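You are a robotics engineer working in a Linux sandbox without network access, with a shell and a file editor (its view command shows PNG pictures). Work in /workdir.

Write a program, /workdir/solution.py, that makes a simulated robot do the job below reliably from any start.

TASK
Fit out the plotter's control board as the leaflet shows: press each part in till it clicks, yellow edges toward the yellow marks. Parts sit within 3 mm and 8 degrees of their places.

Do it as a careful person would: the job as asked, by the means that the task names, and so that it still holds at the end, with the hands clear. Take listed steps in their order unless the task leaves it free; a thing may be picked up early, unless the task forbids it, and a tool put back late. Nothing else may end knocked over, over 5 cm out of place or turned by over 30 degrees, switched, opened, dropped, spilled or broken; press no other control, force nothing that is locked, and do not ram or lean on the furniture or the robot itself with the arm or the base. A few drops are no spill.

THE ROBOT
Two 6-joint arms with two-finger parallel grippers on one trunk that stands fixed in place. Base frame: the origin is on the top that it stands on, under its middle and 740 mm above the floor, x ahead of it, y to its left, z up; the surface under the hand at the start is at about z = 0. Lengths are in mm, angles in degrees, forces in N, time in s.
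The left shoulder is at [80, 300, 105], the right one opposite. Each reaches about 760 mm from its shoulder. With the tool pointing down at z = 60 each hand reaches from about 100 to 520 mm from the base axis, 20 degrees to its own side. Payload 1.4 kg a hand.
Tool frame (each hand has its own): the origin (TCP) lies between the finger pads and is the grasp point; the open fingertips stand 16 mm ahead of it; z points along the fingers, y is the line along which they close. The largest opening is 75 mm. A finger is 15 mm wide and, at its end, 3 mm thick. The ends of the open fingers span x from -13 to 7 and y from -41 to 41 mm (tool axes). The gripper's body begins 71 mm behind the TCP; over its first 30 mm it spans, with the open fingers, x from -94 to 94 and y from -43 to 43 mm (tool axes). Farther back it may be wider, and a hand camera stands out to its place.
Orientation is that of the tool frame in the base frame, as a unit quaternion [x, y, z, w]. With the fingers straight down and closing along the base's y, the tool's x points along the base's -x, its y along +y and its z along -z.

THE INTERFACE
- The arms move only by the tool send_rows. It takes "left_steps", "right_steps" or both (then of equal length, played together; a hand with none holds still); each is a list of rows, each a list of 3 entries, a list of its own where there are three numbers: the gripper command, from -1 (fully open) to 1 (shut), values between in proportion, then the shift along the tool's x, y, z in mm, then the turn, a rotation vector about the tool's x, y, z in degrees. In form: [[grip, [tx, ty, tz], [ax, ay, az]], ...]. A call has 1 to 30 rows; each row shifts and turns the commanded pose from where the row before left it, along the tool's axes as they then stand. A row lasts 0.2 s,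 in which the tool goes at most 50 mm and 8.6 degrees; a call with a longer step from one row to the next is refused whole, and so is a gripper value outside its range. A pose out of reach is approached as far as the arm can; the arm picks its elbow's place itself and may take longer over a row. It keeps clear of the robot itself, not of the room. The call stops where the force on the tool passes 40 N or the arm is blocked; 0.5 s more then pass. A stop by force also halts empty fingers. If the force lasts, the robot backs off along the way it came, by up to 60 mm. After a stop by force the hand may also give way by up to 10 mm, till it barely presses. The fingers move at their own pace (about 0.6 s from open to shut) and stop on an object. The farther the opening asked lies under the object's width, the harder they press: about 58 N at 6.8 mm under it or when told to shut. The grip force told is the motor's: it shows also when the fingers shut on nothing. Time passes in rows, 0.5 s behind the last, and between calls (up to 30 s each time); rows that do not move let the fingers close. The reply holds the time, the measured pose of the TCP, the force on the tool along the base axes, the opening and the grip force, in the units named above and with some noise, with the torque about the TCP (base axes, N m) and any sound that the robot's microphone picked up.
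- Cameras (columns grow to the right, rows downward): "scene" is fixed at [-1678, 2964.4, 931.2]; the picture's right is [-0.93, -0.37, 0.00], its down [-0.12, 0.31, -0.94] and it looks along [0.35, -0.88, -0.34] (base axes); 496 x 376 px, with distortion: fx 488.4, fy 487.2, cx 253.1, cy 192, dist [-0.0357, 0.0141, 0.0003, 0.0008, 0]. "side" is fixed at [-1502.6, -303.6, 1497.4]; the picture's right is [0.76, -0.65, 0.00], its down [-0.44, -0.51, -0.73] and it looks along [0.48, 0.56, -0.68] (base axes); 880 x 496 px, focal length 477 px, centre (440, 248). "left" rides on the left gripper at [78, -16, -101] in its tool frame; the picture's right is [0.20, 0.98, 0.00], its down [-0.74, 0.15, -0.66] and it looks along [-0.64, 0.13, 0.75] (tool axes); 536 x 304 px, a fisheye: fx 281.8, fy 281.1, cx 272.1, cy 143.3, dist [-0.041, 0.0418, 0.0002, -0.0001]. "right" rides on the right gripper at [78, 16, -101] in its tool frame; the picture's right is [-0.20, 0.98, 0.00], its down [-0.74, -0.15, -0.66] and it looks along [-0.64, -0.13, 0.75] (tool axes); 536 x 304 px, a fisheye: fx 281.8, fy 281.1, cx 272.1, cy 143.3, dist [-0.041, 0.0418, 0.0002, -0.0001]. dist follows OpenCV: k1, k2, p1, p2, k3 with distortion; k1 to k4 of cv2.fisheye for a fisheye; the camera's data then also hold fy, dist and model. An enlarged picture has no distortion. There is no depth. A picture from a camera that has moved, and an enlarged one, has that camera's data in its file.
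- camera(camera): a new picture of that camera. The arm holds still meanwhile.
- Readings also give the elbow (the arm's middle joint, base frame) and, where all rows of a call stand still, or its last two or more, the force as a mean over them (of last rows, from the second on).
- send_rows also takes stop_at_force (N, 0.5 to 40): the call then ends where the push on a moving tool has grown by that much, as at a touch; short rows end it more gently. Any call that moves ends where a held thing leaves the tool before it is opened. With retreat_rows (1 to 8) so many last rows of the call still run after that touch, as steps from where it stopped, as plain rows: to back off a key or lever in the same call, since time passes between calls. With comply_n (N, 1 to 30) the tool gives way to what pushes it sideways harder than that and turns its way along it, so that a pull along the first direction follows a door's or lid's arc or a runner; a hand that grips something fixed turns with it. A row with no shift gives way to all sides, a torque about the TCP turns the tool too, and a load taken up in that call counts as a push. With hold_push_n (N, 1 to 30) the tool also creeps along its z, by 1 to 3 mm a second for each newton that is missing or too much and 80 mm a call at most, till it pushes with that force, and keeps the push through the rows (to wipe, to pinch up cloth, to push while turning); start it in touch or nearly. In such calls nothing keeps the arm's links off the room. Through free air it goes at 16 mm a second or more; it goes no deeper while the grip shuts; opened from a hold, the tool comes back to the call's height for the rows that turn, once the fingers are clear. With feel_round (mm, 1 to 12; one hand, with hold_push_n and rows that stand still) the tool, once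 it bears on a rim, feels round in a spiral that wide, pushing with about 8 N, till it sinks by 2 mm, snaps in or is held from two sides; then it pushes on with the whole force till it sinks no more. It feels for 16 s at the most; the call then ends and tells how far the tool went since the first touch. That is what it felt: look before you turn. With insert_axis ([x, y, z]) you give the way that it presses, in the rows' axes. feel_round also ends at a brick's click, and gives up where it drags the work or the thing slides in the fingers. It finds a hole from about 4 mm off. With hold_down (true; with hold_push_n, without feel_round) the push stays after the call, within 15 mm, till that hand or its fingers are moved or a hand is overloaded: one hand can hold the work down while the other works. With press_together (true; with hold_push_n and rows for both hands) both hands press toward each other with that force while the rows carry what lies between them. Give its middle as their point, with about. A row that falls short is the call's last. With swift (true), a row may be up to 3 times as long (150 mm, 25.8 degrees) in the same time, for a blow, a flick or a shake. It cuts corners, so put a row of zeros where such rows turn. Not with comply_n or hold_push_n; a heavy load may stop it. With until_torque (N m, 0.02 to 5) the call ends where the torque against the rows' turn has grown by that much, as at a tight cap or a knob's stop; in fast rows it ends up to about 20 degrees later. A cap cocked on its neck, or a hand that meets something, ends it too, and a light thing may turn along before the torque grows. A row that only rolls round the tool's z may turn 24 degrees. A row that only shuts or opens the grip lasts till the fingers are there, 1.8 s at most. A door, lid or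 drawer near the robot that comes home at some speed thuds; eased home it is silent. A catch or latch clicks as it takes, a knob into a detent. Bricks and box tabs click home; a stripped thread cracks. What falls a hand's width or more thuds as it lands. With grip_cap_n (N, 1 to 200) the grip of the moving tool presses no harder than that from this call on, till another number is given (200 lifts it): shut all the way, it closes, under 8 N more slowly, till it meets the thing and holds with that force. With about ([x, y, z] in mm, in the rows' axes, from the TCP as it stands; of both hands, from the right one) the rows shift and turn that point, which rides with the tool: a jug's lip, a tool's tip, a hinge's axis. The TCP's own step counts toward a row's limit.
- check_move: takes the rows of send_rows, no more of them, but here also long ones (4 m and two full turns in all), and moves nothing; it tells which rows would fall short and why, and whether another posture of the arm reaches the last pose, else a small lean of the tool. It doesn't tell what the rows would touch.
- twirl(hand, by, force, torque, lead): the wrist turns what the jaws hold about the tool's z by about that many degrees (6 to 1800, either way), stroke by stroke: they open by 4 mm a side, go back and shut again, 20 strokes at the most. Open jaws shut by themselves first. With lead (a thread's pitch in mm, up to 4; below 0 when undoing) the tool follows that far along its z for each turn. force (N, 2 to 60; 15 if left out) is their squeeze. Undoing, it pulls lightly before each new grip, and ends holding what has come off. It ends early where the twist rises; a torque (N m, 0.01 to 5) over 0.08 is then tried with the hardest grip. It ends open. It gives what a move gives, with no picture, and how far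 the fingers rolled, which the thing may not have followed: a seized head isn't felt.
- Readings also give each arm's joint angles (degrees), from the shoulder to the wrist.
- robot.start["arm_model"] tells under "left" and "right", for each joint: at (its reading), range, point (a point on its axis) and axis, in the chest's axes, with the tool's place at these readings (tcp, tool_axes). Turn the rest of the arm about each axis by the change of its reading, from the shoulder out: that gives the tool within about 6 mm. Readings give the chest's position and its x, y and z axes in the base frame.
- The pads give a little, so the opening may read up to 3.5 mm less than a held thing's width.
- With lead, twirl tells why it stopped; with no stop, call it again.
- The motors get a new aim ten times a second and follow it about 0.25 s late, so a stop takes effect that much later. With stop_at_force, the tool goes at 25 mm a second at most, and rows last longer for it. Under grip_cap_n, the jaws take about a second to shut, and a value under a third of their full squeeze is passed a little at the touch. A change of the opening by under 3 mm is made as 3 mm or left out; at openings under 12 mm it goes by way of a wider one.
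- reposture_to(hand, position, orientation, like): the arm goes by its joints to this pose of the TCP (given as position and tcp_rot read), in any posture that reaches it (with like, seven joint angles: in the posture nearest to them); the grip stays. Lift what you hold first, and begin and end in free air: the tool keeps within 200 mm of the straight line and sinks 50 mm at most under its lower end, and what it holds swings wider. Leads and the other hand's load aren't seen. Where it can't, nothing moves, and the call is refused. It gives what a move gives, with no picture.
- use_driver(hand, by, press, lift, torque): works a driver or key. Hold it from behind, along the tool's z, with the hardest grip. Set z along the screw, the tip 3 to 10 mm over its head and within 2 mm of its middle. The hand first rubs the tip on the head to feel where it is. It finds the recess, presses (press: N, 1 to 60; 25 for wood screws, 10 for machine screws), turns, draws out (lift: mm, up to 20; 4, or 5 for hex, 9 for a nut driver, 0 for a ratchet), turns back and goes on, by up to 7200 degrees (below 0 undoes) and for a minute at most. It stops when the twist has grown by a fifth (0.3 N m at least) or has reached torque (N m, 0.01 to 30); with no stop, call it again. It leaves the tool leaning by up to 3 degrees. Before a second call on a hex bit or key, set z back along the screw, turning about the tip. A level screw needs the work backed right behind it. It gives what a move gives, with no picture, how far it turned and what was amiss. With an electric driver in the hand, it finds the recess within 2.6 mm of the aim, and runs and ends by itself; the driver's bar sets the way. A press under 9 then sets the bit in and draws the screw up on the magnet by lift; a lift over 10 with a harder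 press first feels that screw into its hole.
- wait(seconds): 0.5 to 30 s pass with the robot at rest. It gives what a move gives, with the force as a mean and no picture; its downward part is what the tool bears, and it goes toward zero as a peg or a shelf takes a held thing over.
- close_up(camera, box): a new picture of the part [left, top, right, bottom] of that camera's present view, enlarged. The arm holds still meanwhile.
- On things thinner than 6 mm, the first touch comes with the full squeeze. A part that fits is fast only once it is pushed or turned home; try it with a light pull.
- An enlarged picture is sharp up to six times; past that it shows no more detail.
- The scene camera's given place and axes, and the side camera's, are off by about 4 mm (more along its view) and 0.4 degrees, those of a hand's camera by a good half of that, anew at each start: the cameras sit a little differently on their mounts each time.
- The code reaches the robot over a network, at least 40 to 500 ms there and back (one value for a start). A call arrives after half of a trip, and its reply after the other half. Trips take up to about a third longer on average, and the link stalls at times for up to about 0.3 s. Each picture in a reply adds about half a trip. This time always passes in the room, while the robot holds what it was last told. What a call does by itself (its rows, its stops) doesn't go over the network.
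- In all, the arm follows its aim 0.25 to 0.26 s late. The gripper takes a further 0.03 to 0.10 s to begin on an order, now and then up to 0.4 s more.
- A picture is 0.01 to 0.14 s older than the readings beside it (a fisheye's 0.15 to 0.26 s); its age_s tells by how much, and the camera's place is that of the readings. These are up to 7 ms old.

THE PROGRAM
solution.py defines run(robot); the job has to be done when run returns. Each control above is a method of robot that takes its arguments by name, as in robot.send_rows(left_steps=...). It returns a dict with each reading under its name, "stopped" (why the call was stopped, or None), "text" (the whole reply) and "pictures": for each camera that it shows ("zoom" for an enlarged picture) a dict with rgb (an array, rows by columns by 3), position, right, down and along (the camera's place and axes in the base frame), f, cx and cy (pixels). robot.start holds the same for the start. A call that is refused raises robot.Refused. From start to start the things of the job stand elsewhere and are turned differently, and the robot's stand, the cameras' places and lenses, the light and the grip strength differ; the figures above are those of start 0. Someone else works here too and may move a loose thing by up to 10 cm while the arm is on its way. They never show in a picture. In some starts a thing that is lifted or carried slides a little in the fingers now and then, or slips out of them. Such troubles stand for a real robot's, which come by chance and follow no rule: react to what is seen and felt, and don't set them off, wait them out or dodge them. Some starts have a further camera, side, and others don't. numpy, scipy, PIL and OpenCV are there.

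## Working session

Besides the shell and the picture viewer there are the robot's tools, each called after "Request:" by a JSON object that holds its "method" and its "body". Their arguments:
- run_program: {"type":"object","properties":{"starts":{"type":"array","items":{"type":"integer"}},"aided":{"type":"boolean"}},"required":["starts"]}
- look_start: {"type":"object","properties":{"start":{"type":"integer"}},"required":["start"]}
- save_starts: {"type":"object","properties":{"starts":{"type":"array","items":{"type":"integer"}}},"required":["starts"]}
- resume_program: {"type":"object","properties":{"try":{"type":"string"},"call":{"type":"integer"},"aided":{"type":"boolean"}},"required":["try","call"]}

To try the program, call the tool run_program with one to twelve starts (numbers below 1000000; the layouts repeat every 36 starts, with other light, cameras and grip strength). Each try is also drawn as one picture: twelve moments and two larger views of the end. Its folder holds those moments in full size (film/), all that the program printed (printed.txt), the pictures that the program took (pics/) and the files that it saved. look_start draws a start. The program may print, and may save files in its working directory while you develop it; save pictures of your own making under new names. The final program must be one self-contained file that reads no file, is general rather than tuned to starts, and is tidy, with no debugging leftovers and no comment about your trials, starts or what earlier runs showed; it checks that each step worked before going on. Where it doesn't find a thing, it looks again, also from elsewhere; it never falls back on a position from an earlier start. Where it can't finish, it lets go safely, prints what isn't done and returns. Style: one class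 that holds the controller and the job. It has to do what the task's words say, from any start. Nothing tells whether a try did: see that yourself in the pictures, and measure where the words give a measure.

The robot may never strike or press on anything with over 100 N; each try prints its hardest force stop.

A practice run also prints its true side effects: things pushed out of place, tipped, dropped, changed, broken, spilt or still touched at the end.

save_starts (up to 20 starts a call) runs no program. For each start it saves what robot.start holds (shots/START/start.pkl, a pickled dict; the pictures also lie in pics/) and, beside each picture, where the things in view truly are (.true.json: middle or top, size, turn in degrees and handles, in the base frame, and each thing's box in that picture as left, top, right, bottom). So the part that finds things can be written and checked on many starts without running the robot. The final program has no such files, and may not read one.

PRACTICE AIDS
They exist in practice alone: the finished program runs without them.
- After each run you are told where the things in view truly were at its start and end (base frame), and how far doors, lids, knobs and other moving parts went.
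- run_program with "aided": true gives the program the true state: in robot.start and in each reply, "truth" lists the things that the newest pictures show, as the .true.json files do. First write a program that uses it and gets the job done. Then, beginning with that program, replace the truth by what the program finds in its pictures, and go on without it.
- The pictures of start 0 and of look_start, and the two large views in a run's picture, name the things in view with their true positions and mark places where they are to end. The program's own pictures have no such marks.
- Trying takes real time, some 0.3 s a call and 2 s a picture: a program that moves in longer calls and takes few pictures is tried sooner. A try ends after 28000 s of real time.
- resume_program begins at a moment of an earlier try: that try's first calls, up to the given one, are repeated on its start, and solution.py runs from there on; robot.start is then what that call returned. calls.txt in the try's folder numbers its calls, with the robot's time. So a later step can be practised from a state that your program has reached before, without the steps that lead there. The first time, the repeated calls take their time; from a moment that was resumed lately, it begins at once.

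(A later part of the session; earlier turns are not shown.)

View /tmp/a.png

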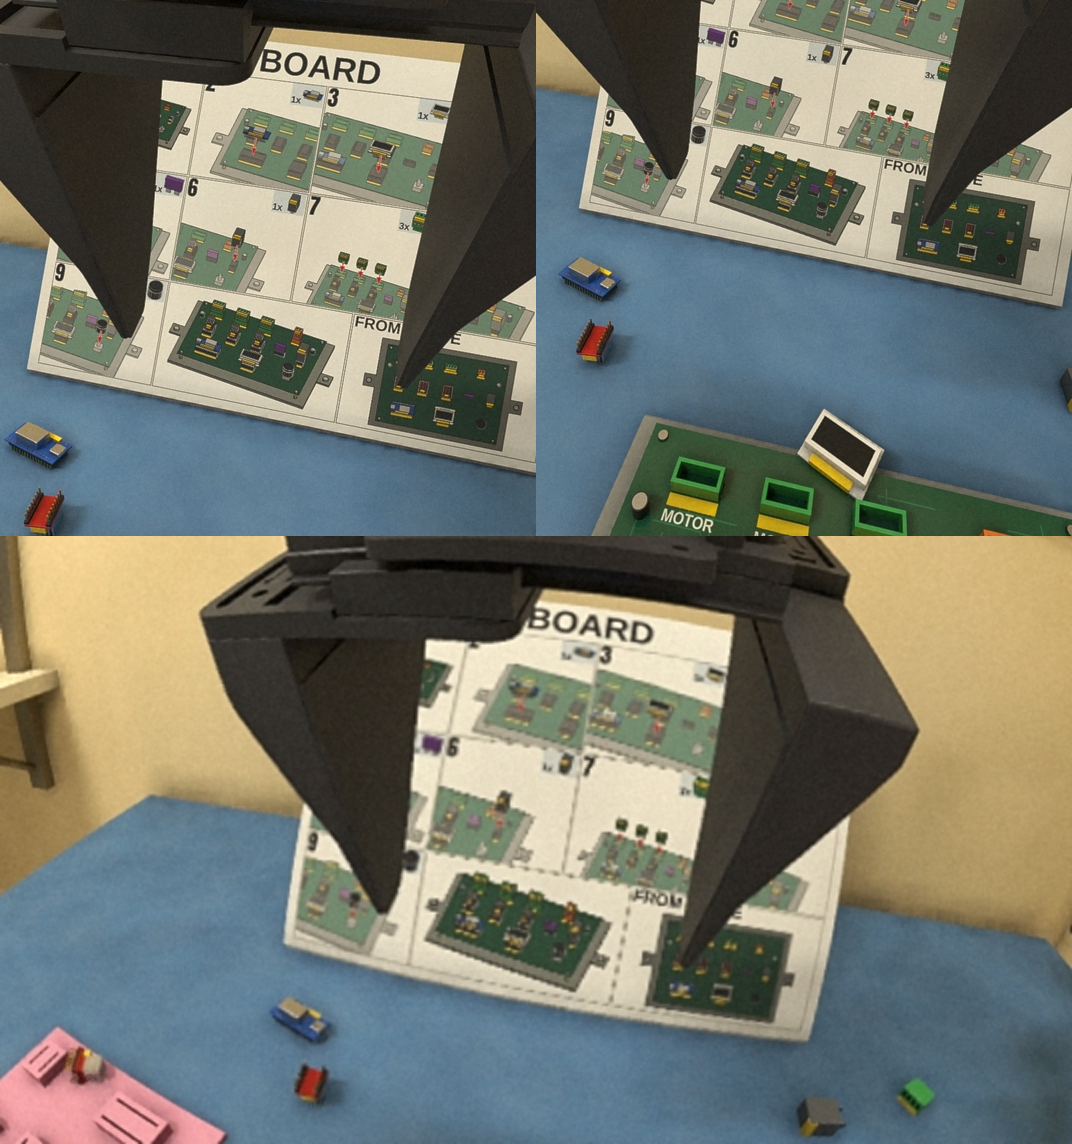

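```bash
cd /workdir; mkdir -p dev; python3 -c "
import pickle,numpy as np
np.set_printoptions(suppress=True,precision=2,linewidth=150)
from scipy.spatial.transform import Rotation as Rot
for s in (0,1,5):
  d=pickle.load(open(f'shots/{s}/start.pkl','rb'))
  print(d['chest position'],{k:(v['f'],v['cx'],v['cy'],v.get('dist'),v['rgb'].shape) for k,v in d['pictures'].items() if k in ('left','right')})
  for h in ('left','right'):
    m=d['arm_model'][h]
    q=np.array([0,0,0,90,0,90,0.])
    T=np.eye(4)
    for i in range(7):
        if i==2: continue
        a=np.array(m['axis'][i]);p=np.array(m['point'][i])
        if s==0: print(h,i,T[:3,:3]@a,T[:3,:3]@p+T[:3,3])
        R=Rot.from_rotvec(a*np.radians(q[i]-m['at'][i])).as_matrix()
        M=np.eye(4);M[:3,:3]=R;M[:3,3]=p-R@p
        T=T@M
    print(h,T[:3,:3]@m['tcp']+T[:3,3],(T[:3,:3]@np.array(m['tool_axes']).T).T.ravel())
    R=Rot.from_quat(d[h+'_tcp_rot']).as_matrix(); c=d['pictures'][h]
    print('cam',R.T@(c['position']-d[h+'_position']),R.T@c['right'],R.T@c['down'],R.T@c['along'])
"
python3 -c "
import pickle,numpy as np
for s in range(20):
  d=pickle.load(open(f'/workdir/shots/{s}/start.pkl','rb'))
  v=d['pictures']['left'];print(s,d['chest position'],d['left_position'],v['f'],v['cx'],v['cy'],v.get('model'),v['rgb'].shape, d['pictures']['right']['f'],d['pictures']['side']['position'])
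"
```

```text
[-0.0, 0.2, 105.2] {'right': (281.8, 272.1, 143.3, array([-0.04,  0.04,  0.  , -0.  ]), (304, 536, 3)), 'left': (281.8, 272.1, 143.3, array([-0.04,  0.04,  0.  , -0.  ]), (304, 536, 3))}
left 0 [ 0.  0. -1.] [ 60.  300.  -40.9]
left 1 [0. 1. 0.] [ 80.   299.97   0.  ]
left 3 [ 0.  1. -0.] [ 79.98 299.94 264.06]
left 4 [ 0.  1. -0.] [324.98 300.   323.98]
left 5 [-0. -0.  1.] [398.96 300.02 363.46]
left 6 [-1. -0. -0.] [434.2  299.96 324.01]
left [565.24 300.01 280.04] [ 0. -0. -1. -0.  1. -0.  1.  0.  0.]
cam [  77.92  -17.4  -100.09] [0.2  0.98 0.  ] [-0.74  0.15 -0.66] [-0.64  0.13  0.75]
right 0 [0. 0. 1.] [  60.  -300.   -40.9]
right 1 [0. 1. 0.] [  80.   -299.95    0.  ]
right 3 [0. 1. 0.] [  80.02 -299.93  264.  ]
right 4 [ 0.  1. -0.] [ 325.01 -299.91  324.  ]
right 5 [-0. -0. -1.] [ 399.   -299.99  363.53]
right 6 [ 1.  0. -0.] [ 434.25 -299.99  324.03]
right [ 565.27 -299.96  279.97] [-0. -0. -1. -0.  1. -0.  1.  0. -0.]
cam [  77.85   15.99 -100.94] [-0.2   0.98 -0.  ] [-0.74 -0.15 -0.66] [-0.64 -0.13  0.76]
[0.0, -0.1, 105.1] {'right': (281.8, 272.1, 143.3, array([-0.04,  0.04,  0.  , -0.  ]), (304, 536, 3)), 'left': (281.8, 272.1, 143.3, array([-0.04,  0.04,  0.  , -0.  ]), (304, 536, 3))}
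left [565.31 299.99 279.99] [ 0. -0. -1.  0.  1. -0.  1. -0.  0.]
cam [ 78.84 -15.45 -99.84] [ 0.2   0.98 -0.  ] [-0.74  0.15 -0.66] [-0.64  0.14  0.75]
right [ 565.21 -300.02  280.11] [ 0.  0. -1. -0.  1.  0.  1.  0.  0.]
cam [  78.56   16.25 -100.93] [-0.2   0.98 -0.  ] [-0.74 -0.15 -0.66] [-0.64 -0.13  0.75]
[-0.0, -0.1, 105.2] {'right': (281.8, 272.1, 143.3, array([-0.04,  0.04,  0.  , -0.  ]), (304, 536, 3)), 'left': (281.8, 272.1, 143.3, array([-0.04,  0.04,  0.  , -0.  ]), (304, 536, 3))}
left [565.35 299.95 280.08] [ 0. -0. -1. -0.  1.  0.  1. -0.  0.]
cam [  76.71  -16.3  -100.02] [0.2  0.98 0.  ] [-0.74  0.15 -0.66] [-0.64  0.13  0.75]
right [ 565.3  -299.98  280.12] [ 0.  0. -1.  0.  1. -0.  1.  0.  0.]
cam [  78.06   16.71 -101.09] [-0.2   0.98 -0.  ] [-0.74 -0.15 -0.66] [-0.65 -0.13  0.75]
0 [-0.0, 0.2, 105.2] [396.3, 295.9, 114.8] 281.8 272.1 143.3 fisheye (304, 536, 3) 281.8 [-1502.6  -303.6  1497.4]
1 [0.0, -0.1, 105.1] [396.5, 296.4, 118.8] 281.8 272.1 143.3 fisheye (304, 536, 3) 281.8 [-1705.3  -619.   1219.4]
2 [0.1, 0.0, 104.9] [397.0, 296.1, 115.2] 281.8 272.1 143.3 fisheye (304, 536, 3) 281.8 [-1462.7  -411.7  1566.6]
3 [-0.3, -0.1, 105.0] [397.2, 296.0, 116.3] 281.8 272.1 143.3 fisheye (304, 536, 3) 281.8 [-1255.1  -412.1  1604.4]
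4 [0.0, 0.1, 104.9] [395.1, 296.0, 109.8] 281.8 272.1 143.3 fisheye (304, 536, 3) 281.8 [-1608.4  2044.7  1266.8]
5 [-0.0, -0.1, 105.2] [398.0, 296.1, 116.2] 281.8 272.1 143.3 fisheye (304, 536, 3) 281.8 [-811.2 2020.3 1257.7]
6 [0.0, -0.1, 104.9] [238.2, 495.9, 103.8] 281.8 272.1 143.3 fisheye (304, 536, 3) 281.8 [ 659.4 -472.4 1163.3]
7 [0.0, 0.2, 105.0] [398.1, 296.2, 119.6] 281.8 272.1 143.3 fisheye (304, 536, 3) 281.8 [-1534.5  -375.1  1508.4]
8 [0.1, 0.1, 105.1] [396.8, 295.5, 114.5] 281.8 272.1 143.3 fisheye (304, 536, 3) 281.8 [-1738.4  -477.8  1259.5]
9 [0.1, -0.0, 105.0] [397.4, 295.9, 116.0] 281.8 272.1 143.3 fisheye (304, 536, 3) 281.8 [-2260.6  2220.7  1214.9]
10 [0.1, -0.1, 104.9] [397.1, 296.2, 115.8] 281.8 272.1 143.3 fisheye (304, 536, 3) 281.8 [-993.7 1981.7 1511.1]
11 [-0.0, 0.1, 105.0] [398.7, 295.6, 116.9] 281.8 272.1 143.3 fisheye (304, 536, 3) 281.8 [-1550.   -480.6  1302.1]
12 [-0.0, -0.1, 104.9] [397.2, 295.6, 125.8] 281.8 272.1 143.3 fisheye (304, 536, 3) 281.8 [-1194.7  1924.2  1567.6]
13 [0.0, 0.1, 104.8] [397.1, 295.4, 115.4] 281.8 272.1 143.3 fisheye (304, 536, 3) 281.8 [-1654.8  2263.9   547.8]
14 [0.2, -0.0, 105.0] [395.6, 296.1, 114.7] 281.8 272.1 143.3 fisheye (304, 536, 3) 281.8 [-1569.5  -564.9  1279. ]
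15 [0.0, -0.1, 104.9] [397.0, 295.7, 125.2] 281.8 272.1 143.3 fisheye (304, 536, 3) 281.8 [-711.8 2093.9 1540.1]
16 [-0.0, -0.2, 105.0] [396.8, 296.1, 115.8] 281.8 272.1 143.3 fisheye (304, 536, 3) 281.8 [-1003.8  2155.9  1244.9]
17 [-0.0, 0.0, 104.8] [397.4, 295.8, 108.9] 281.8 272.1 143.3 fisheye (304, 536, 3) 281.8 [ 664.8 -223.6 1348.1]
18 [0.1, 0.0, 104.9] [397.2, 296.7, 115.8] 281.8 272.1 143.3 fisheye (304, 536, 3) 281.8 [-1480.5  1556.3  1538.2]
19 [-0.2, -0.0, 105.2] [396.4, 296.1, 121.5] 281.8 272.1 143.3 fisheye (304, 536, 3) 281.8 [ 447.2 -361.8 1393.5]
```

```bash
cd /workdir; cat > dev/kin.py <<'EOF'
import numpy as np
from scipy.spatial.transform import Rotation as Rot
np.set_printoptions(suppress=True, precision=2, linewidth=160)
def Rv(v): return Rot.from_rotvec(np.array(v, float), degrees=True).as_matrix()
def Rx(a): return Rv([a,0,0])
def Ry(a): return Rv([0,a,0])
def Rz(a): return Rv([0,0,a])
def rvec(R): return Rot.from_matrix(R).as_rotvec(degrees=True)
def TT(R=np.eye(3), p=(0,0,0)):
    T=np.eye(4); T[:3,:3]=R; T[:3,3]=p; return T
def inv(T): return TT(T[:3,:3].T, -T[:3,:3].T@T[:3,3])
DOWN=np.diag([-1.,1,-1])
SIDE={'left':1,'right':-1}
LO=np.array([-148,-88,2,-88,2,-118.]); HI=np.array([173,118,175,88,178,118.])
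TOOL=np.array([[0,0,1.],[0,1,0],[-1,0,0]])
def fk(h,q):
    s=SIDE[h]
    T=TT(Rz(-s*q[0]),(60,300*s,105))@TT(Ry(q[1]),(20,0,0))@TT(Ry(q[2]-90),(0,0,264))@TT(Ry(q[3]),(245,0,60))
    return T@TT(Rz(s*(q[4]-90)),(74,0,0))@TT(Rx(-s*q[5]))@TT(TOOL,(166.3,0,-44))
def ik(h,T):
    s=SIDE[h]; R=T[:3,:3]
    w=T[:3,3]-166.3*R[:,2]-44*R[:,0]-(60,300*s,105)
    az=np.degrees(np.arctan2(w[1],w[0]))
    M=Rz(-az)@R@TOOL.T
    yaw=np.degrees(np.arcsin(np.clip(M[1,0],-1,1))); pitch=np.degrees(np.arctan2(-M[2,0],M[0,0]))
    if pitch<-100: pitch+=360
    N=Rz(-yaw)@Ry(-pitch)@M; roll=np.degrees(np.arctan2(N[2,1],N[1,1]))
    r=np.hypot(w[0],w[1])-20-74*np.cos(np.radians(pitch)); z=w[2]+74*np.sin(np.radians(pitch))
    L1,L2=264,np.hypot(245,60); d=np.hypot(r,z)
    c=(L1*L1+d*d-L2*L2)/(2*L1*d)
    if abs(c)>1: return None
    q2=np.degrees(np.arctan2(r,z)-np.arccos(c))
    er,ez=r-L1*np.sin(np.radians(q2)),z-L1*np.cos(np.radians(q2))
    fp=np.degrees(np.arctan2(-ez,er)+np.arctan2(60,245))
    return np.array([-s*az,q2,fp-q2+90,pitch-fp,90+s*yaw,-s*roll])
def margin(h,T):
    q=ik(h,T)
    return -99 if q is None else min((q-LO).min(),(HI-q).min())
def read(r,h): return TT(Rot.from_quat(r[h+'_tcp_rot']).as_matrix(), r[h+'_position'])
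def joints(r,h): return np.delete(r[h+'_joint angles'],2)
if __name__=='__main__':
    import pickle
    d=pickle.load(open('/workdir/shots/6/start.pkl','rb'))
    for h in SIDE:
        print(fk(h,joints(d,h))-read(d,h)); print(ik(h,read(d,h)),joints(d,h))
    q=np.array([35.7, 24.4, 51.6, 87.0, 101.1, 34.1]); print(fk('left',q), ik('left',fk('left',q)))
    # inward tilt limits
    for z in (10,30,60,100,150):
        print(z,[ (x,max([t for t in range(-90,90) if margin('left',TT(Ry(t)@DOWN,(x,300,z)))>2],default=None)) for x in range(150,650,50)])
EOF
python3 dev/kin.py
```

```text
[[ 0.   -0.   -0.   -0.08]
 [-0.    0.   -0.   -0.05]
 [ 0.   -0.    0.   -0.32]
 [ 0.    0.    0.    0.  ]]
[-41.11   5.61 103.61  70.97  90.47 -41.34] [-41.1   5.7 103.6  71.   90.5 -41.3]
[[ 0.   -0.   -0.   -0.14]
 [-0.   -0.    0.    0.16]
 [ 0.    0.    0.   -0.09]
 [ 0.    0.    0.    0.  ]]
[ 0.48 26.14 73.65 81.81 89.54 -0.21] [ 0.5 26.2 73.6 81.9 89.5 -0.3]
[[ -0.94   0.     0.35 379.78]
 [ -0.     1.    -0.01  79.83]
 [ -0.35  -0.01  -0.94 220.89]
 [  0.     0.     0.     1.  ]] [ 35.7  24.4  51.6  87.  101.1  34.1]
10 [(150, 77), (200, 60), (250, 48), (300, 39), (350, 30), (400, 22), (450, 14), (500, 5), (550, -5), (600, -17)]
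30 [(150, 71), (200, 55), (250, 44), (300, 35), (350, 27), (400, 19), (450, 11), (500, 3), (550, -7), (600, -18)]
60 [(150, 56), (200, 44), (250, 35), (300, 28), (350, 21), (400, 15), (450, 7), (500, 0), (550, -10), (600, -21)]
100 [(150, 26), (200, 26), (250, 23), (300, 18), (350, 13), (400, 8), (450, 2), (500, -6), (550, -14), (600, -25)]
150 [(150, -10), (200, 3), (250, 6), (300, 5), (350, 2), (400, -1), (450, -7), (500, -13), (550, -21), (600, -31)]
```

```bash
cd /workdir; cat > dev/ex.py <<'EOF'
import sys, os, pickle
from kin import *
class Ex:
    def __init__(s, robot):
        s.robot=robot; s.r=robot.start; s.cmd={h:read(s.r,h) for h in SIDE}; s.g={h:-1 for h in SIDE}; s.n=0
    def rows(s,h,Ts):
        out=[];C=s.cmd[h]
        for T in Ts:
            D=inv(C)@T; out.append([s.g[h],list(D[:3,3]),list(rvec(D[:3,:3]))]); C=T
        s.cmd[h]=C
        return out
    def jpath(s,h,T):
        q0,q1=ik(h,s.cmd[h]),ik(h,T)
        assert margin(h,T)>0,(h,q1)
        for n in range(1,200):
            Ts=[fk(h,q0+(q1-q0)*i/n) for i in range(n+1)]
            if all(np.linalg.norm(a[:3,3]-b[:3,3])<45 and np.linalg.norm(rvec(a[:3,:3].T@b[:3,:3]))<8 for a,b in zip(Ts,Ts[1:])): break
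        return Ts[1:]
    def go(s,h,T,still=2):
        Ts=s.jpath(h,T); Ts+= [Ts[-1]]*still
        for i in range(0,len(Ts),30):
            s.r=s.robot.send_rows(**{h+'_steps':s.rows(h,Ts[i:i+30])})
        s.rep(h)
    def rep(s,h):
        M=read(s.r,h); C=s.cmd[h]
        print(h,'t',s.r['time'],'cmd',C[:3,3],'err',M[:3,3]-C[:3,3],rvec(M[:3,:3]@C[:3,:3].T),'dq',joints(s.r,h)-ik(h,C),'F',s.r[h+'_force'],s.r['stopped'],[l for l in s.r['text'].split('\n') if 'reach' in l])
    def shot(s,h,box=None,name=None):
        r=s.robot.camera(camera=h) if box is None else s.robot.close_up(camera=h,box=[float(b) for b in box])
        s.r=r; p=dict(list(r['pictures'].values())[0]); p['read']=read(r,h); p['q']=joints(r,h); p['hand']=h; p['box']=box; p['truth']=r.get('truth'); p['width']=r[h+'_width']
        pickle.dump(p,open(f'shot{s.n:03d}.pkl','wb')); s.n+=1
        return p
CAM={'left':(78,-16,-101),'right':(78,16,-101)}
def camT(h):
    s=SIDE[h]; a=np.array([-.64,.13*s,.755]); a/=np.linalg.norm(a); r=np.array([.2*s,.98,0]); r-=a*(r@a); r/=np.linalg.norm(r)
    return TT(np.array([r,np.cross(a,r),a]).T,CAM[h])
def px(h,Ttool,P):
    c=inv(Ttool@camT(h))@np.append(P,1); th=np.arctan2(np.hypot(c[0],c[1]),c[2]); d=th*(1-.041*th**2+.0418*th**4)
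    return np.array([272.1,143.3])+281.8*d*c[:2]/np.hypot(c[0],c[1])
EOF
cat > solution.py <<'EOF'
import sys, os
sys.path.insert(0,'/workdir/dev')
print(os.getcwd())
from ex import *
def run(robot):
    e=Ex(robot)
    e.go('left',TT(Ry(-55)@DOWN,(450,90,260)))
    e.shot('left'); e.shot('left',(136,0,408,200)); e.shot('left',(190,0,340,150))
    e.go('left',TT(Ry(-25)@DOWN,(480,90,290)))
    e.shot('left'); e.shot('left',(136,0,408,200))
    e.go('left',TT(Ry(-25)@DOWN,(430,60,200)))
    e.go('left',TT(Ry(0)@DOWN,(350,60,130)))
    e.shot('left')
    e.go('left',TT(Ry(0)@DOWN,(270,60,130)))
    e.shot('left'); e.shot('left',(136,0,408,272))
    e.go('left',TT(Ry(20)@DOWN,(270,60,90)))
    e.shot('left'); e.shot('left',(136,0,408,272))
    e.go('left',TT(Ry(20)@DOWN,(270,330,90)))
    e.shot('left'); e.shot('left',(136,0,408,272))
    e.go('right',TT(Ry(20)@DOWN,(270,-210,90)))
    e.shot('right'); e.shot('right',(136,0,408,272))
    e.go('right',TT(Ry(20)@DOWN,(270,-20,90)))
    e.shot('right'); e.shot('right',(136,0,408,272))
EOF
```

```text
(no output)
```

Request:
{"method": "run_program", "body": {"starts": [0], "aided": true}}

```text
start 0: the program crashed; ended at 3 s after 2 calls; force stops 0; side effects: none; picture: runs/004_start0/film.png
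truly, at the start (base frame, mm): controller module middle [492.0, 237.0, 9.0], turned 74.0 degrees; display module middle [405.0, 40.0, 19.0], turned -113.0 degrees; stepper driver module middle [389.0, 356.0, 12.0], turned -61.0 degrees; stepper driver module middle [440.0, 201.0, 13.0], turned 96.0 degrees; purple fuse middle [273.0, 173.0, 2.0], turned -68.0 degrees; relay middle [482.0, -123.0, 8.0], turned 90.0 degrees; motor plug middle [363.0, -248.0, 12.0], turned 179.0 degrees; motor plug middle [505.0, -215.0, 7.0], turned -147.0 degrees; motor plug middle [224.0, -257.0, 7.0], turned 29.0 degrees; parts holder middle [341.0, 334.0, 8.0], turned -96.0 degrees; parts holder middle [334.0, -214.0, 8.0], turned -92.0 degrees; leaflet middle [658.0, 79.0, 133.0], turned -91.0 degrees
truly, at the end (base frame, mm): controller module middle [492.0, 237.0, 9.0], turned 74.0 degrees; display module middle [405.0, 40.0, 19.0], turned -113.0 degrees; stepper driver module middle [440.0, 201.0, 13.0], turned 96.0 degrees; relay middle [482.0, -123.0, 8.0], turned 90.0 degrees; motor plug middle [363.0, -248.0, 12.0], turned 179.0 degrees; motor plug middle [505.0, -215.0, 7.0], turned -147.0 degrees; motor plug middle [224.0, -257.0, 7.0], turned 29.0 degrees; parts holder middle [334.0, -214.0, 8.0], turned -92.0 degrees; leaflet middle [658.0, 79.0, 133.0], turned -91.0 degrees; parts holder middle [341.0, 334.0, 8.0], turned -96.0 degrees
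/workdir/runs/004_start0
left t 2.6 cmd [450.  90. 260.] err [-0.1 -0.7 -6.6] [ 0.88  1.25 -0.7 ] dq [-0.07  0.7  -0.    0.57 -0.51 -0.45] F [0.9, -0.4, 0.5] None []
Traceback (most recent call last):
  File "solution.py", line 8, in run
    e.shot('left'); e.shot('left',(136,0,408,200)); e.shot('left',(190,0,340,150))
    ~~~~~~^^^^^^^^
  File "/workdir/dev/ex.py", line 29, in shot
    s.r=r; p=dict(list(r['pictures'].values())[0]); p['read']=read(r,h); p['q']=joints(r,h); p['hand']=h; p['box']=box; p['truth']=r.get('truth'); p['width']=r[h+'_width']
                                                              ~~~~^^^^^
  File "/workdir/dev/kin.py", line 39, in read
    def read(r,h): return TT(Rot.from_quat(r[h+'_tcp_rot']).as_matrix(), r[h+'_position'])
                                           ~^^^^^^^^^^^^^^
KeyError: 'left_tcp_rot'
```

```bash
cd /workdir; sed -i "s/s.r=r; p=dict/r0=r; r=dict(s.r,**r); p=dict/" dev/ex.py
```

```text
(no output)
```

Request:
{"method": "run_program", "body": {"starts": [0]}}

```text
start 0: the program crashed; ended at 3 s after 4 calls; force stops 0; side effects: none; picture: runs/005_start0/film.png
truly, at the start (base frame, mm): controller module middle [492.0, 237.0, 9.0], turned 74.0 degrees; display module middle [405.0, 40.0, 19.0], turned -113.0 degrees; stepper driver module middle [389.0, 356.0, 12.0], turned -61.0 degrees; stepper driver module middle [440.0, 201.0, 13.0], turned 96.0 degrees; purple fuse middle [273.0, 173.0, 2.0], turned -68.0 degrees; relay middle [482.0, -123.0, 8.0], turned 90.0 degrees; motor plug middle [363.0, -248.0, 12.0], turned 179.0 degrees; motor plug middle [505.0, -215.0, 7.0], turned -147.0 degrees; motor plug middle [224.0, -257.0, 7.0], turned 29.0 degrees; parts holder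 middle [341.0, 334.0, 8.0], turned -96.0 degrees; parts holder middle [334.0, -214.0, 8.0], turned -92.0 degrees; leaflet middle [658.0, 79.0, 133.0], turned -91.0 degrees
truly, at the end (base frame, mm): controller module middle [492.0, 237.0, 9.0], turned 74.0 degrees; display module middle [405.0, 40.0, 19.0], turned -113.0 degrees; stepper driver module middle [440.0, 201.0, 13.0], turned 96.0 degrees; relay middle [482.0, -123.0, 8.0], turned 90.0 degrees; motor plug middle [363.0, -248.0, 12.0], turned 179.0 degrees; motor plug middle [505.0, -215.0, 7.0], turned -147.0 degrees; motor plug middle [224.0, -257.0, 7.0], turned 29.0 degrees; parts holder middle [334.0, -214.0, 8.0], turned -92.0 degrees; leaflet middle [658.0, 79.0, 133.0], turned -91.0 degrees; parts holder middle [341.0, 334.0, 8.0], turned -96.0 degrees
/workdir/runs/005_start0
left t 2.6 cmd [450.  90. 260.] err [-0.1 -0.7 -6.6] [ 0.88  1.25 -0.7 ] dq [-0.07  0.7  -0.    0.57 -0.51 -0.45] F [0.9, -0.4, 0.5] None []
Traceback (most recent call last):
  File "solution.py", line 9, in run
    e.go('left',TT(Ry(-25)@DOWN,(480,90,290)))
    ~~~~^^^^^^^^^^^^^^^^^^^^^^^^^^^^^^^^^^^^^^
  File "/workdir/dev/ex.py", line 20, in go
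    Ts=s.jpath(h,T); Ts+= [Ts[-1]]*still
  File "/workdir/dev/ex.py", line 14, in jpath
    assert margin(h,T)>0,(h,q1)
           ^^^^^^^^^^^^^
AssertionError: ('left', None)
```

```bash
cd /workdir; sed -i "s/TT(Ry(-25)@DOWN,(480,90,290))/TT(Ry(-45)@DOWN,(470,90,300))/" solution.py; python3 - <<'EOF'
import sys; sys.path.insert(0,'dev')
from kin import *
for h,a,p in [('left',-45,(470,90,300)),('left',-25,(430,60,200)),('left',0,(350,60,130)),('left',0,(270,60,130)),('left',20,(270,60,90)),('left',20,(270,330,90)),('right',20,(270,-210,90)),('right',20,(270,-20,90))]:
    print(margin(h,TT(Ry(a)@DOWN,p)),ik(h,TT(Ry(a)@DOWN,p)))
EOF
cat > dev/show.py <<'EOF'
import sys,pickle,cv2,numpy as np
def load(f): return pickle.load(open(f,'rb'))
def tile(ims,cols,out='/tmp/a.png'):
    H=max(i.shape[0] for i in ims);W=max(i.shape[1] for i in ims)
    rows=(len(ims)+cols-1)//cols; o=np.zeros((rows*H,cols*W,3),np.uint8)
    for k,i in enumerate(ims): o[k//cols*H:k//cols*H+i.shape[0],k%cols*W:k%cols*W+i.shape[1]]=i
    cv2.imwrite(out,o[...,::-1])
if __name__=='__main__':
    d=sys.argv[1]; cols=int(sys.argv[2])
    tile([load(f'{d}/shot{int(i):03d}.pkl')['rgb'][::-1,::-1] for i in sys.argv[3:]],cols)
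EOF
```

```text
8.247676391163111 [ 32.99  30.8   29.46  79.75 112.64  24.65]
6.294192495138205 [ 35.25  32.9   44.55  81.71 104.12  32.64]
1.889765257976066 [35.7  32.74 61.15 86.11 90.   35.7 ]
8.819050275291403 [43.38 17.08 83.74 79.18 90.   43.38]
1.7326653484271048 [37.91 32.08 77.68 86.27 77.87 36.19]
5.341858273858065 [ -5.56  15.29 101.97  82.66  91.9   -5.23]
5.2526263933574455 [16.28 17.52 98.99 82.75 84.5  15.34]
-1.1541836982901401 [42.25 38.3  67.63 89.15 76.7  40.49]
```

```bash
cd /workdir; sed -i "s/e.go('right',TT(Ry(20)@DOWN,(270,-20,90)))/e.go('left',TT(DOWN,(300,330,130))); e.go('right',TT(Ry(15)@DOWN,(260,-10,90)))/" solution.py
```

```text
(no output)
```

Request:
{"method": "run_program", "body": {"starts": [0], "aided": true}}

```text
start 0: the program ran to its end; ended at 23 s after 26 calls; force stops 0; side effects: none; picture: runs/006_start0/film.png
truly, at the start (base frame, mm): controller module middle [492.0, 237.0, 9.0], turned 74.0 degrees; display module middle [405.0, 40.0, 19.0], turned -113.0 degrees; stepper driver module middle [389.0, 356.0, 12.0], turned -61.0 degrees; stepper driver module middle [440.0, 201.0, 13.0], turned 96.0 degrees; purple fuse middle [273.0, 173.0, 2.0], turned -68.0 degrees; relay middle [482.0, -123.0, 8.0], turned 90.0 degrees; motor plug middle [363.0, -248.0, 12.0], turned 179.0 degrees; motor plug middle [505.0, -215.0, 7.0], turned -147.0 degrees; motor plug middle [224.0, -257.0, 7.0], turned 29.0 degrees; parts holder middle [341.0, 334.0, 8.0], turned -96.0 degrees; parts holder middle [334.0, -214.0, 8.0], turned -92.0 degrees; leaflet middle [658.0, 79.0, 133.0], turned -91.0 degrees
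truly, at the end (base frame, mm): controller module middle [492.0, 237.0, 9.0], turned 74.0 degrees; display module middle [405.0, 40.0, 19.0], turned -113.0 degrees; stepper driver module middle [389.0, 356.0, 12.0], turned -61.0 degrees; stepper driver module middle [440.0, 201.0, 13.0], turned 96.0 degrees; stepper driver module middle [129.0, 188.0, 13.0], turned 47.0 degrees; purple fuse middle [273.0, 173.0, 2.0], turned -68.0 degrees; relay middle [482.0, -123.0, 8.0], turned 90.0 degrees; motor plug middle [363.0, -248.0, 12.0], turned 179.0 degrees; motor plug middle [505.0, -215.0, 7.0], turned -147.0 degrees; motor plug middle [224.0, -257.0, 7.0], turned 29.0 degrees; power plug middle [201.0, -115.0, 6.0], turned -20.0 degrees; menu knob middle [137.0, 65.0, 9.0], turned 102.0 degrees; parts holder middle [341.0, 334.0, 8.0], turned -96.0 degrees; parts holder middle [334.0, -214.0, 8.0], turned -92.0 degrees; leaflet middle [658.0, 79.0, 133.0], turned -91.0 degrees
/workdir/runs/006_start0
left t 2.6 cmd [450.  90. 260.] err [ 0.5 -1.4 -3.3] [ 0.21  0.74 -0.15] dq [ 0.03  0.6  -0.5   0.57 -0.31  0.05] F [1.8, -1.5, 2.1] None []
left t 4.8 cmd [470.  90. 300.] err [-1.6  0.1  2.9] [ 0.04 -0.65 -0.11] dq [ 0.31 -1.1   1.54 -0.95  0.36 -0.15] F [-3.0, 2.4, -3.5] None []
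left t 7.0 cmd [430.  60. 200.] err [ 1.6  1.6 -1.2] [ 0.25 -0.18 -0.06] dq [-0.15 -0.2   0.65 -0.61  0.28 -0.34] F [1.0, -0.8, 1.0] None []
left t 8.8 cmd [350.  60. 130.] err [2.8 1.  2.3] [-0.11 -0.69 -0.  ] dq [-0.2  -0.14 -0.55 -0.01  0.3  -0.2 ] F [0.1, 0.7, -0.5] None []
left t 10.5 cmd [270.  60. 130.] err [ 0.7  1.5 -1.6] [ 0.34  0.23 -0.  ] dq [-0.18  0.32  0.06  0.12  0.2  -0.18] F [3.1, -2.3, 2.1] None []
left t 12.8 cmd [270.  60.  90.] err [-0.4  1.   0.4] [ 0.   -0.66  0.  ] dq [ 0.09 -0.78  0.72 -0.57  0.43  0.21] F [-2.3, 1.3, -0.6] None []
left t 15.9 cmd [270. 330.  90.] err [-0.3 -0.7 -1.7] [0.04 0.28 0.23] dq [ 0.06  0.31  0.23 -0.16 -0.1   0.33] F [2.1, -0.2, 0.5] None []
right t 18.2 cmd [ 270. -210.   90.] err [ 3.2  0.6 -2. ] [-0.05 -0.08  0.36] dq [ 0.02  0.78 -0.59 -0.25  0.2  -0.14] F [2.7, 1.1, 0.1] None []
left t 20.4 cmd [300. 330. 130.] err [-2.2  0.4 -4. ] [0.34 1.03 0.  ] dq [ 0.13  0.3   0.71 -0.11  0.4   0.13] F [-0.1, -0.7, -0.8] None []
right t 22.5 cmd [260. -10.  90.] err [ 0.1 -0.3  1.8] [ 0.03 -0.75  0.23] dq [ 0.16 -0.47  0.17 -0.14  0.43  0.15] F [-2.0, -3.4, -1.3] None []
```

```bash
cd /workdir; python3 dev/show.py runs/006_start0 3 1 4 7 9 11 13; python3 -c "
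import pickle
for i in (1,2,4,7): p=pickle.load(open(f'runs/006_start0/shot{i:03d}.pkl','rb')); print(p['box'],p['f'],p['cx'],p['cy'],p['rgb'].shape)"
```

```text
(136, 0, 408, 200) 454.3 268.1 358.3 (536, 536, 3)
(190, 0, 340, 150) 879.9 294.6 514.2 (536, 536, 3)
(136, 0, 408, 200) 454.3 268.1 358.3 (536, 536, 3)
(136, 0, 408, 272) 454.3 268.1 284.9 (536, 536, 3)
```

View /tmp/a.png

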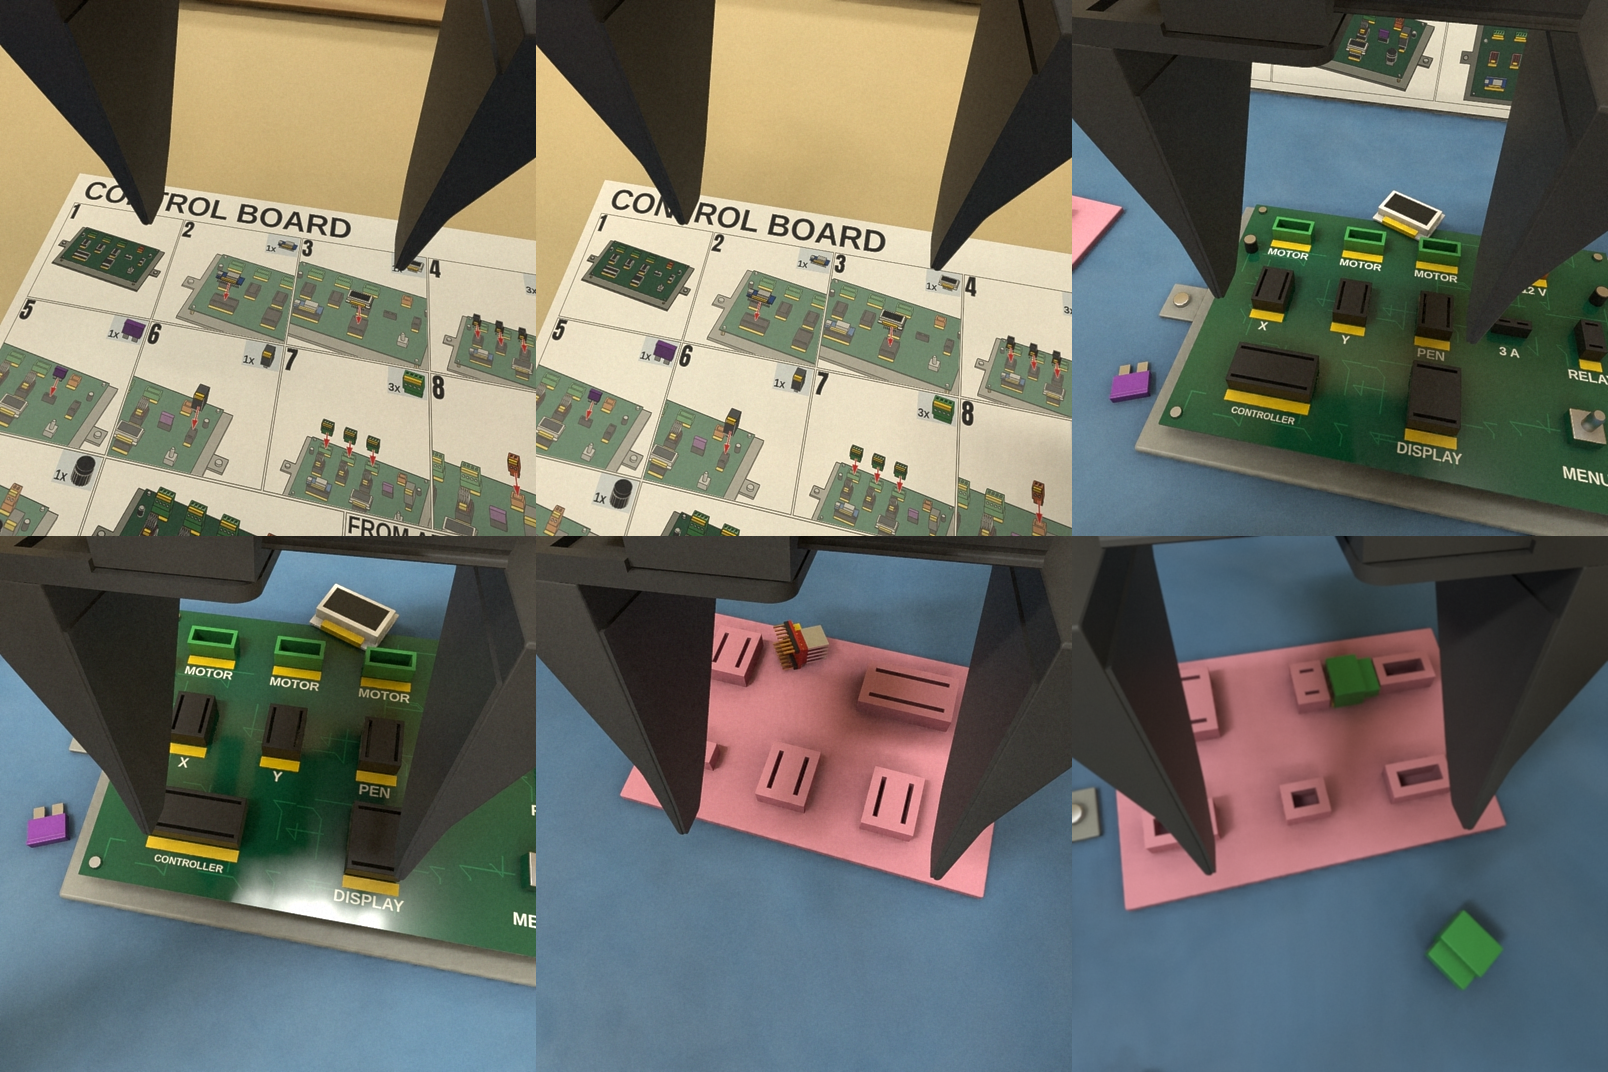

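```bash
cd /workdir; cat > solution.py <<'EOF'
import sys, os, time
sys.path.insert(0,'/workdir/dev')
from ex import *
def run(robot):
    e=Ex(robot)
    tr={}
    L=[t for t in robot.start['truth'] if t['name']=='leaflet'][0]['centre']
    hs=[t['centre'] for t in robot.start['truth'] if t['name']=='parts holder']
    y=np.mean([c[1] for c in hs]); h='left' if y>0 else 'right'
    e.go(h,TT(Ry(-30)@DOWN,(L[0]-210,L[1],230)))
    t=time.time(); e.shot(h,(100,-150,436,186)); print(time.time()-t)
    e.go(h,TT(Ry(-15)@DOWN,(380,y,180)))
    t=time.time(); e.shot(h,(100,-150,436,186)); print(time.time()-t)
    t=time.time(); e.shot(h); print(time.time()-t)
    for i in range(2):
        p=pickle.load(open(f'shot{i:03d}.pkl','rb')); print(p['f'],p['cx'],p['cy'])
EOF
```

```text
(no output)
```

Request:
{"method": "run_program", "body": {"starts": [1,2,4,5], "aided": true}}

```text
start 1: the program crashed; ended at 0 s after 0 calls; force stops 0; side effects: none; picture: runs/007_start1/film.png
truly, at the start (base frame, mm): controller module middle [377.0, -157.0, 20.0], turned 37.0 degrees; display module middle [581.0, -356.0, 8.0], turned -18.0 degrees; stepper driver module middle [335.0, 318.0, 13.0], turned 119.0 degrees; stepper driver module middle [453.0, -13.0, 13.0], turned 110.0 degrees; purple fuse middle [464.0, 87.0, 2.0], turned -132.0 degrees; relay middle [164.0, -177.0, 8.0], turned -11.0 degrees; motor plug middle [453.0, -233.0, 7.0], turned 147.0 degrees; motor plug middle [434.0, -309.0, 7.0], turned -78.0 degrees; motor plug middle [485.0, -485.0, 7.0], turned -6.0 degrees; power plug middle [329.0, -244.0, 11.0], turned 88.0 degrees; menu knob middle [480.0, -129.0, 9.0], turned 80.0 degrees; parts holder middle [315.0, -390.0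, 8.0], turned -90.0 degrees; parts holder middle [315.0, 150.0, 8.0], turned -90.0 degrees; leaflet middle [647.0, -30.0, 133.0], turned -93.0 degrees
truly, at the end (base frame, mm): controller module middle [377.0, -157.0, 20.0], turned 37.0 degrees; display module middle [581.0, -356.0, 8.0], turned -18.0 degrees; stepper driver module middle [335.0, 318.0, 13.0], turned 119.0 degrees; stepper driver module middle [453.0, -13.0, 13.0], turned 110.0 degrees; purple fuse middle [464.0, 87.0, 2.0], turned -132.0 degrees; relay middle [164.0, -177.0, 8.0], turned -11.0 degrees; motor plug middle [453.0, -233.0, 7.0], turned 147.0 degrees; motor plug middle [434.0, -309.0, 7.0], turned -78.0 degrees; motor plug middle [485.0, -485.0, 7.0], turned -6.0 degrees; power plug middle [329.0, -244.0, 11.0], turned 88.0 degrees; menu knob middle [480.0, -129.0, 9.0], turned 80.0 degrees; parts holder middle [315.0, -390.0, 8.0], turned -90.0 degrees; parts holder middle [315.0, 150.0, 8.0], turned -90.0 degrees; leaflet middle [647.0, -30.0, 133.0], turned -93.0 degrees
Traceback (most recent call last):
  File "solution.py", line 10, in run
    e.go(h,TT(Ry(-30)@DOWN,(L[0]-210,L[1],230)))
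    ~~~~^^^^^^^^^^^^^^^^^^^^^^^^^^^^^^^^^^^^^^^^
  File "/workdir/dev/ex.py", line 20, in go
    Ts=s.jpath(h,T); Ts+= [Ts[-1]]*still
  File "/workdir/dev/ex.py", line 14, in jpath
    assert margin(h,T)>0,(h,q1)
           ^^^^^^^^^^^^^
AssertionError: ('right', None)

start 2: the program crashed; ended at 3 s after 2 calls; force stops 0; side effects: none; picture: runs/007_start2/film.png
truly, at the start (base frame, mm): controller module middle [156.0, -64.0, 9.0], turned 172.0 degrees; display module middle [455.0, -63.0, 8.0], turned 164.0 degrees; stepper driver module middle [301.0, -53.0, 23.0], turned 70.0 degrees; stepper driver module middle [314.0, 342.0, 13.0], turned -81.0 degrees; purple fuse middle [430.0, 100.0, 2.0], turned -128.0 degrees; relay middle [229.0, -254.0, 15.0], turned 82.0 degrees; motor plug middle [314.0, -8.0, 21.0], turned 119.0 degrees; motor plug middle [432.0, -257.0, 7.0], turned 29.0 degrees; motor plug middle [432.0, -355.0, 7.0], turned 60.0 degrees; power plug middle [369.0, -248.0, 6.0], turned 58.0 degrees; menu knob middle [346.0, -443.0, 9.0], turned -78.0 degrees; parts holder middle [315.0, 200.0, 8.0], turned -90.0 degrees; parts holder middle [231.0, -336.0, 8.0], turned -98.0 degrees; leaflet middle [642.0, -92.0, 133.0], turned -93.0 degrees
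truly, at the end (base frame, mm): controller module middle [156.0, -64.0, 9.0], turned 172.0 degrees; display module middle [455.0, -63.0, 8.0], turned 164.0 degrees; stepper driver module middle [314.0, 342.0, 13.0], turned -81.0 degrees; purple fuse middle [430.0, 100.0, 2.0], turned -128.0 degrees; motor plug middle [314.0, -8.0, 21.0], turned 119.0 degrees; motor plug middle [432.0, -257.0, 7.0], turned 29.0 degrees; motor plug middle [432.0, -355.0, 7.0], turned 60.0 degrees; power plug middle [369.0, -248.0, 6.0], turned 58.0 degrees; menu knob middle [346.0, -443.0, 9.0], turned -78.0 degrees; parts holder middle [315.0, 200.0, 8.0], turned -90.0 degrees; leaflet middle [642.0, -92.0, 133.0], turned -93.0 degrees; parts holder middle [231.0, -336.0, 8.0], turned -98.0 degrees
right t 2.3 cmd [432. -92. 230.] err [ 0.3  1.7 -1.9] [-0.04  0.45  0.58] dq [ 0.04  0.46 -0.34  0.05 -0.47 -0.45] F [0.8, 0.9, 0.0] None []
Traceback (most recent call last):
  File "solution.py", line 11, in run
    t=time.time(); e.shot(h,(100,-150,436,186)); print(time.time()-t)
                   ~~~~~~^^^^^^^^^^^^^^^^^^^^^^
  File "/workdir/dev/ex.py", line 28, in shot
    r=s.robot.camera(camera=h) if box is None else s.robot.close_up(camera=h,box=[float(b) for b in box])
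                                                   ~~~~~~~~~~~~~~~~^^^^^^^^^^^^^^^^^^^^^^^^^^^^^^^^^^^^^^
Refused: -150.0 is not a number from 0 to 304

start 4: the program crashed; ended at 2 s after 2 calls; force stops 0; side effects: none; picture: runs/007_start4/film.png
truly, at the start (base frame, mm): stepper driver module middle [505.0, 343.0, 13.0], turned 175.0 degrees; stepper driver module middle [232.0, 411.0, 12.0], turned -67.0 degrees; stepper driver module middle [406.0, 450.0, 13.0], turned 31.0 degrees; purple fuse middle [275.0, 546.0, 7.0], turned -80.0 degrees; relay middle [508.0, 182.0, 8.0], turned 128.0 degrees; motor plug middle [446.0, 121.0, 7.0], turned -108.0 degrees; motor plug middle [509.0, 22.0, 7.0], turned 54.0 degrees; motor plug middle [460.0, 34.0, 7.0], turned 170.0 degrees; power plug middle [495.0, 110.0, 6.0], turned 151.0 degrees; menu knob middle [455.0, 234.0, 9.0], turned -16.0 degrees; parts holder middle [255.0, 467.0, 8.0], turned -108.0 degrees; leaflet middle [664.0, 245.0, 133.0], turned -90.0 degrees; parts holder middle [315.0, -40.0, 8.0], turned -90.0 degrees
truly, at the end (base frame, mm): stepper driver module middle [505.0, 343.0, 13.0], turned 175.0 degrees; stepper driver module middle [232.0, 411.0, 12.0], turned -67.0 degrees; stepper driver module middle [406.0, 450.0, 13.0], turned 31.0 degrees; purple fuse middle [275.0, 546.0, 7.0], turned -80.0 degrees; relay middle [508.0, 182.0, 8.0], turned 128.0 degrees; motor plug middle [446.0, 121.0, 7.0], turned -108.0 degrees; motor plug middle [509.0, 22.0, 7.0], turned 54.0 degrees; motor plug middle [460.0, 34.0, 7.0], turned 170.0 degrees; power plug middle [495.0, 110.0, 6.0], turned 151.0 degrees; menu knob middle [455.0, 234.0, 9.0], turned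 -16.0 degrees; leaflet middle [664.0, 245.0, 133.0], turned -90.0 degrees; parts holder middle [315.0, -40.0, 8.0], turned -90.0 degrees; parts holder middle [255.0, 467.0, 8.0], turned -108.0 degrees
left t 1.9 cmd [454. 245. 230.] err [-0.1 -0.1 -6.3] [ 0.23  1.51 -0.41] dq [-0.06  1.1  -0.36  0.76 -0.26 -0.37] F [0.3, 1.2, -2.1] None []
Traceback (most recent call last):
  File "solution.py", line 11, in run
    t=time.time(); e.shot(h,(100,-150,436,186)); print(time.time()-t)
                   ~~~~~~^^^^^^^^^^^^^^^^^^^^^^
  File "/workdir/dev/ex.py", line 28, in shot
    r=s.robot.camera(camera=h) if box is None else s.robot.close_up(camera=h,box=[float(b) for b in box])
                                                   ~~~~~~~~~~~~~~~~^^^^^^^^^^^^^^^^^^^^^^^^^^^^^^^^^^^^^^
Refused: -150.0 is not a number from 0 to 304

start 5: the program crashed; ended at 2 s after 2 calls; force stops 0; side effects: none; picture: runs/007_start5/film.png
truly, at the start (base frame, mm): controller module middle [395.0, 66.0, 19.0], turned 166.0 degrees; display module middle [188.0, -157.0, 8.0], turned 156.0 degrees; stepper driver module middle [454.0, -83.0, 13.0], turned 42.0 degrees; stepper driver module middle [488.0, -67.0, 13.0], turned -80.0 degrees; purple fuse middle [487.0, -93.0, 2.0], turned 160.0 degrees; relay middle [426.0, -236.0, 8.0], turned -165.0 degrees; motor plug middle [348.0, -316.0, 7.0], turned -133.0 degrees; motor plug middle [353.0, -168.0, 21.0], turned -120.0 degrees; motor plug middle [310.0, -592.0, 7.0], turned 154.0 degrees; power plug middle [496.0, -265.0, 6.0], turned 42.0 degrees; menu knob middle [491.0, -413.0, 9.0], turned 157.0 degrees; parts holder middle [315.0, -440.0, 8.0], turned -90.0 degrees; parts holder middle [377.0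, 128.0, 8.0], turned -61.0 degrees; leaflet middle [638.0, -139.0, 133.0], turned -85.0 degrees
truly, at the end (base frame, mm): controller module middle [395.0, 66.0, 19.0], turned 166.0 degrees; display module middle [188.0, -157.0, 8.0], turned 156.0 degrees; stepper driver module middle [454.0, -83.0, 13.0], turned 42.0 degrees; stepper driver module middle [488.0, -67.0, 13.0], turned -80.0 degrees; purple fuse middle [487.0, -93.0, 2.0], turned 160.0 degrees; relay middle [426.0, -236.0, 8.0], turned -165.0 degrees; motor plug middle [348.0, -316.0, 7.0], turned -133.0 degrees; motor plug middle [353.0, -168.0, 21.0], turned -120.0 degrees; power plug middle [496.0, -265.0, 6.0], turned 42.0 degrees; menu knob middle [491.0, -413.0, 9.0], turned 157.0 degrees; parts holder middle [377.0, 128.0, 8.0], turned -61.0 degrees; leaflet middle [638.0, -139.0, 133.0], turned -85.0 degrees; parts holder middle [315.0, -440.0, 8.0], turned -90.0 degrees
right t 2.0 cmd [ 428. -139.  230.] err [-1.6  1.5 -3.8] [-0.23  0.82  0.41] dq [ 0.2   0.29  0.38  0.16 -0.19 -0.05] F [-0.9, -1.0, -1.3] None []
Traceback (most recent call last):
  File "solution.py", line 11, in run
    t=time.time(); e.shot(h,(100,-150,436,186)); print(time.time()-t)
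                   ~~~~~~^^^^^^^^^^^^^^^^^^^^^^
  File "/workdir/dev/ex.py", line 28, in shot
    r=s.robot.camera(camera=h) if box is None else s.robot.close_up(camera=h,box=[float(b) for b in box])
                                                   ~~~~~~~~~~~~~~~~^^^^^^^^^^^^^^^^^^^^^^^^^^^^^^^^^^^^^^
Refused: -150.0 is not a number from 0 to 304
```

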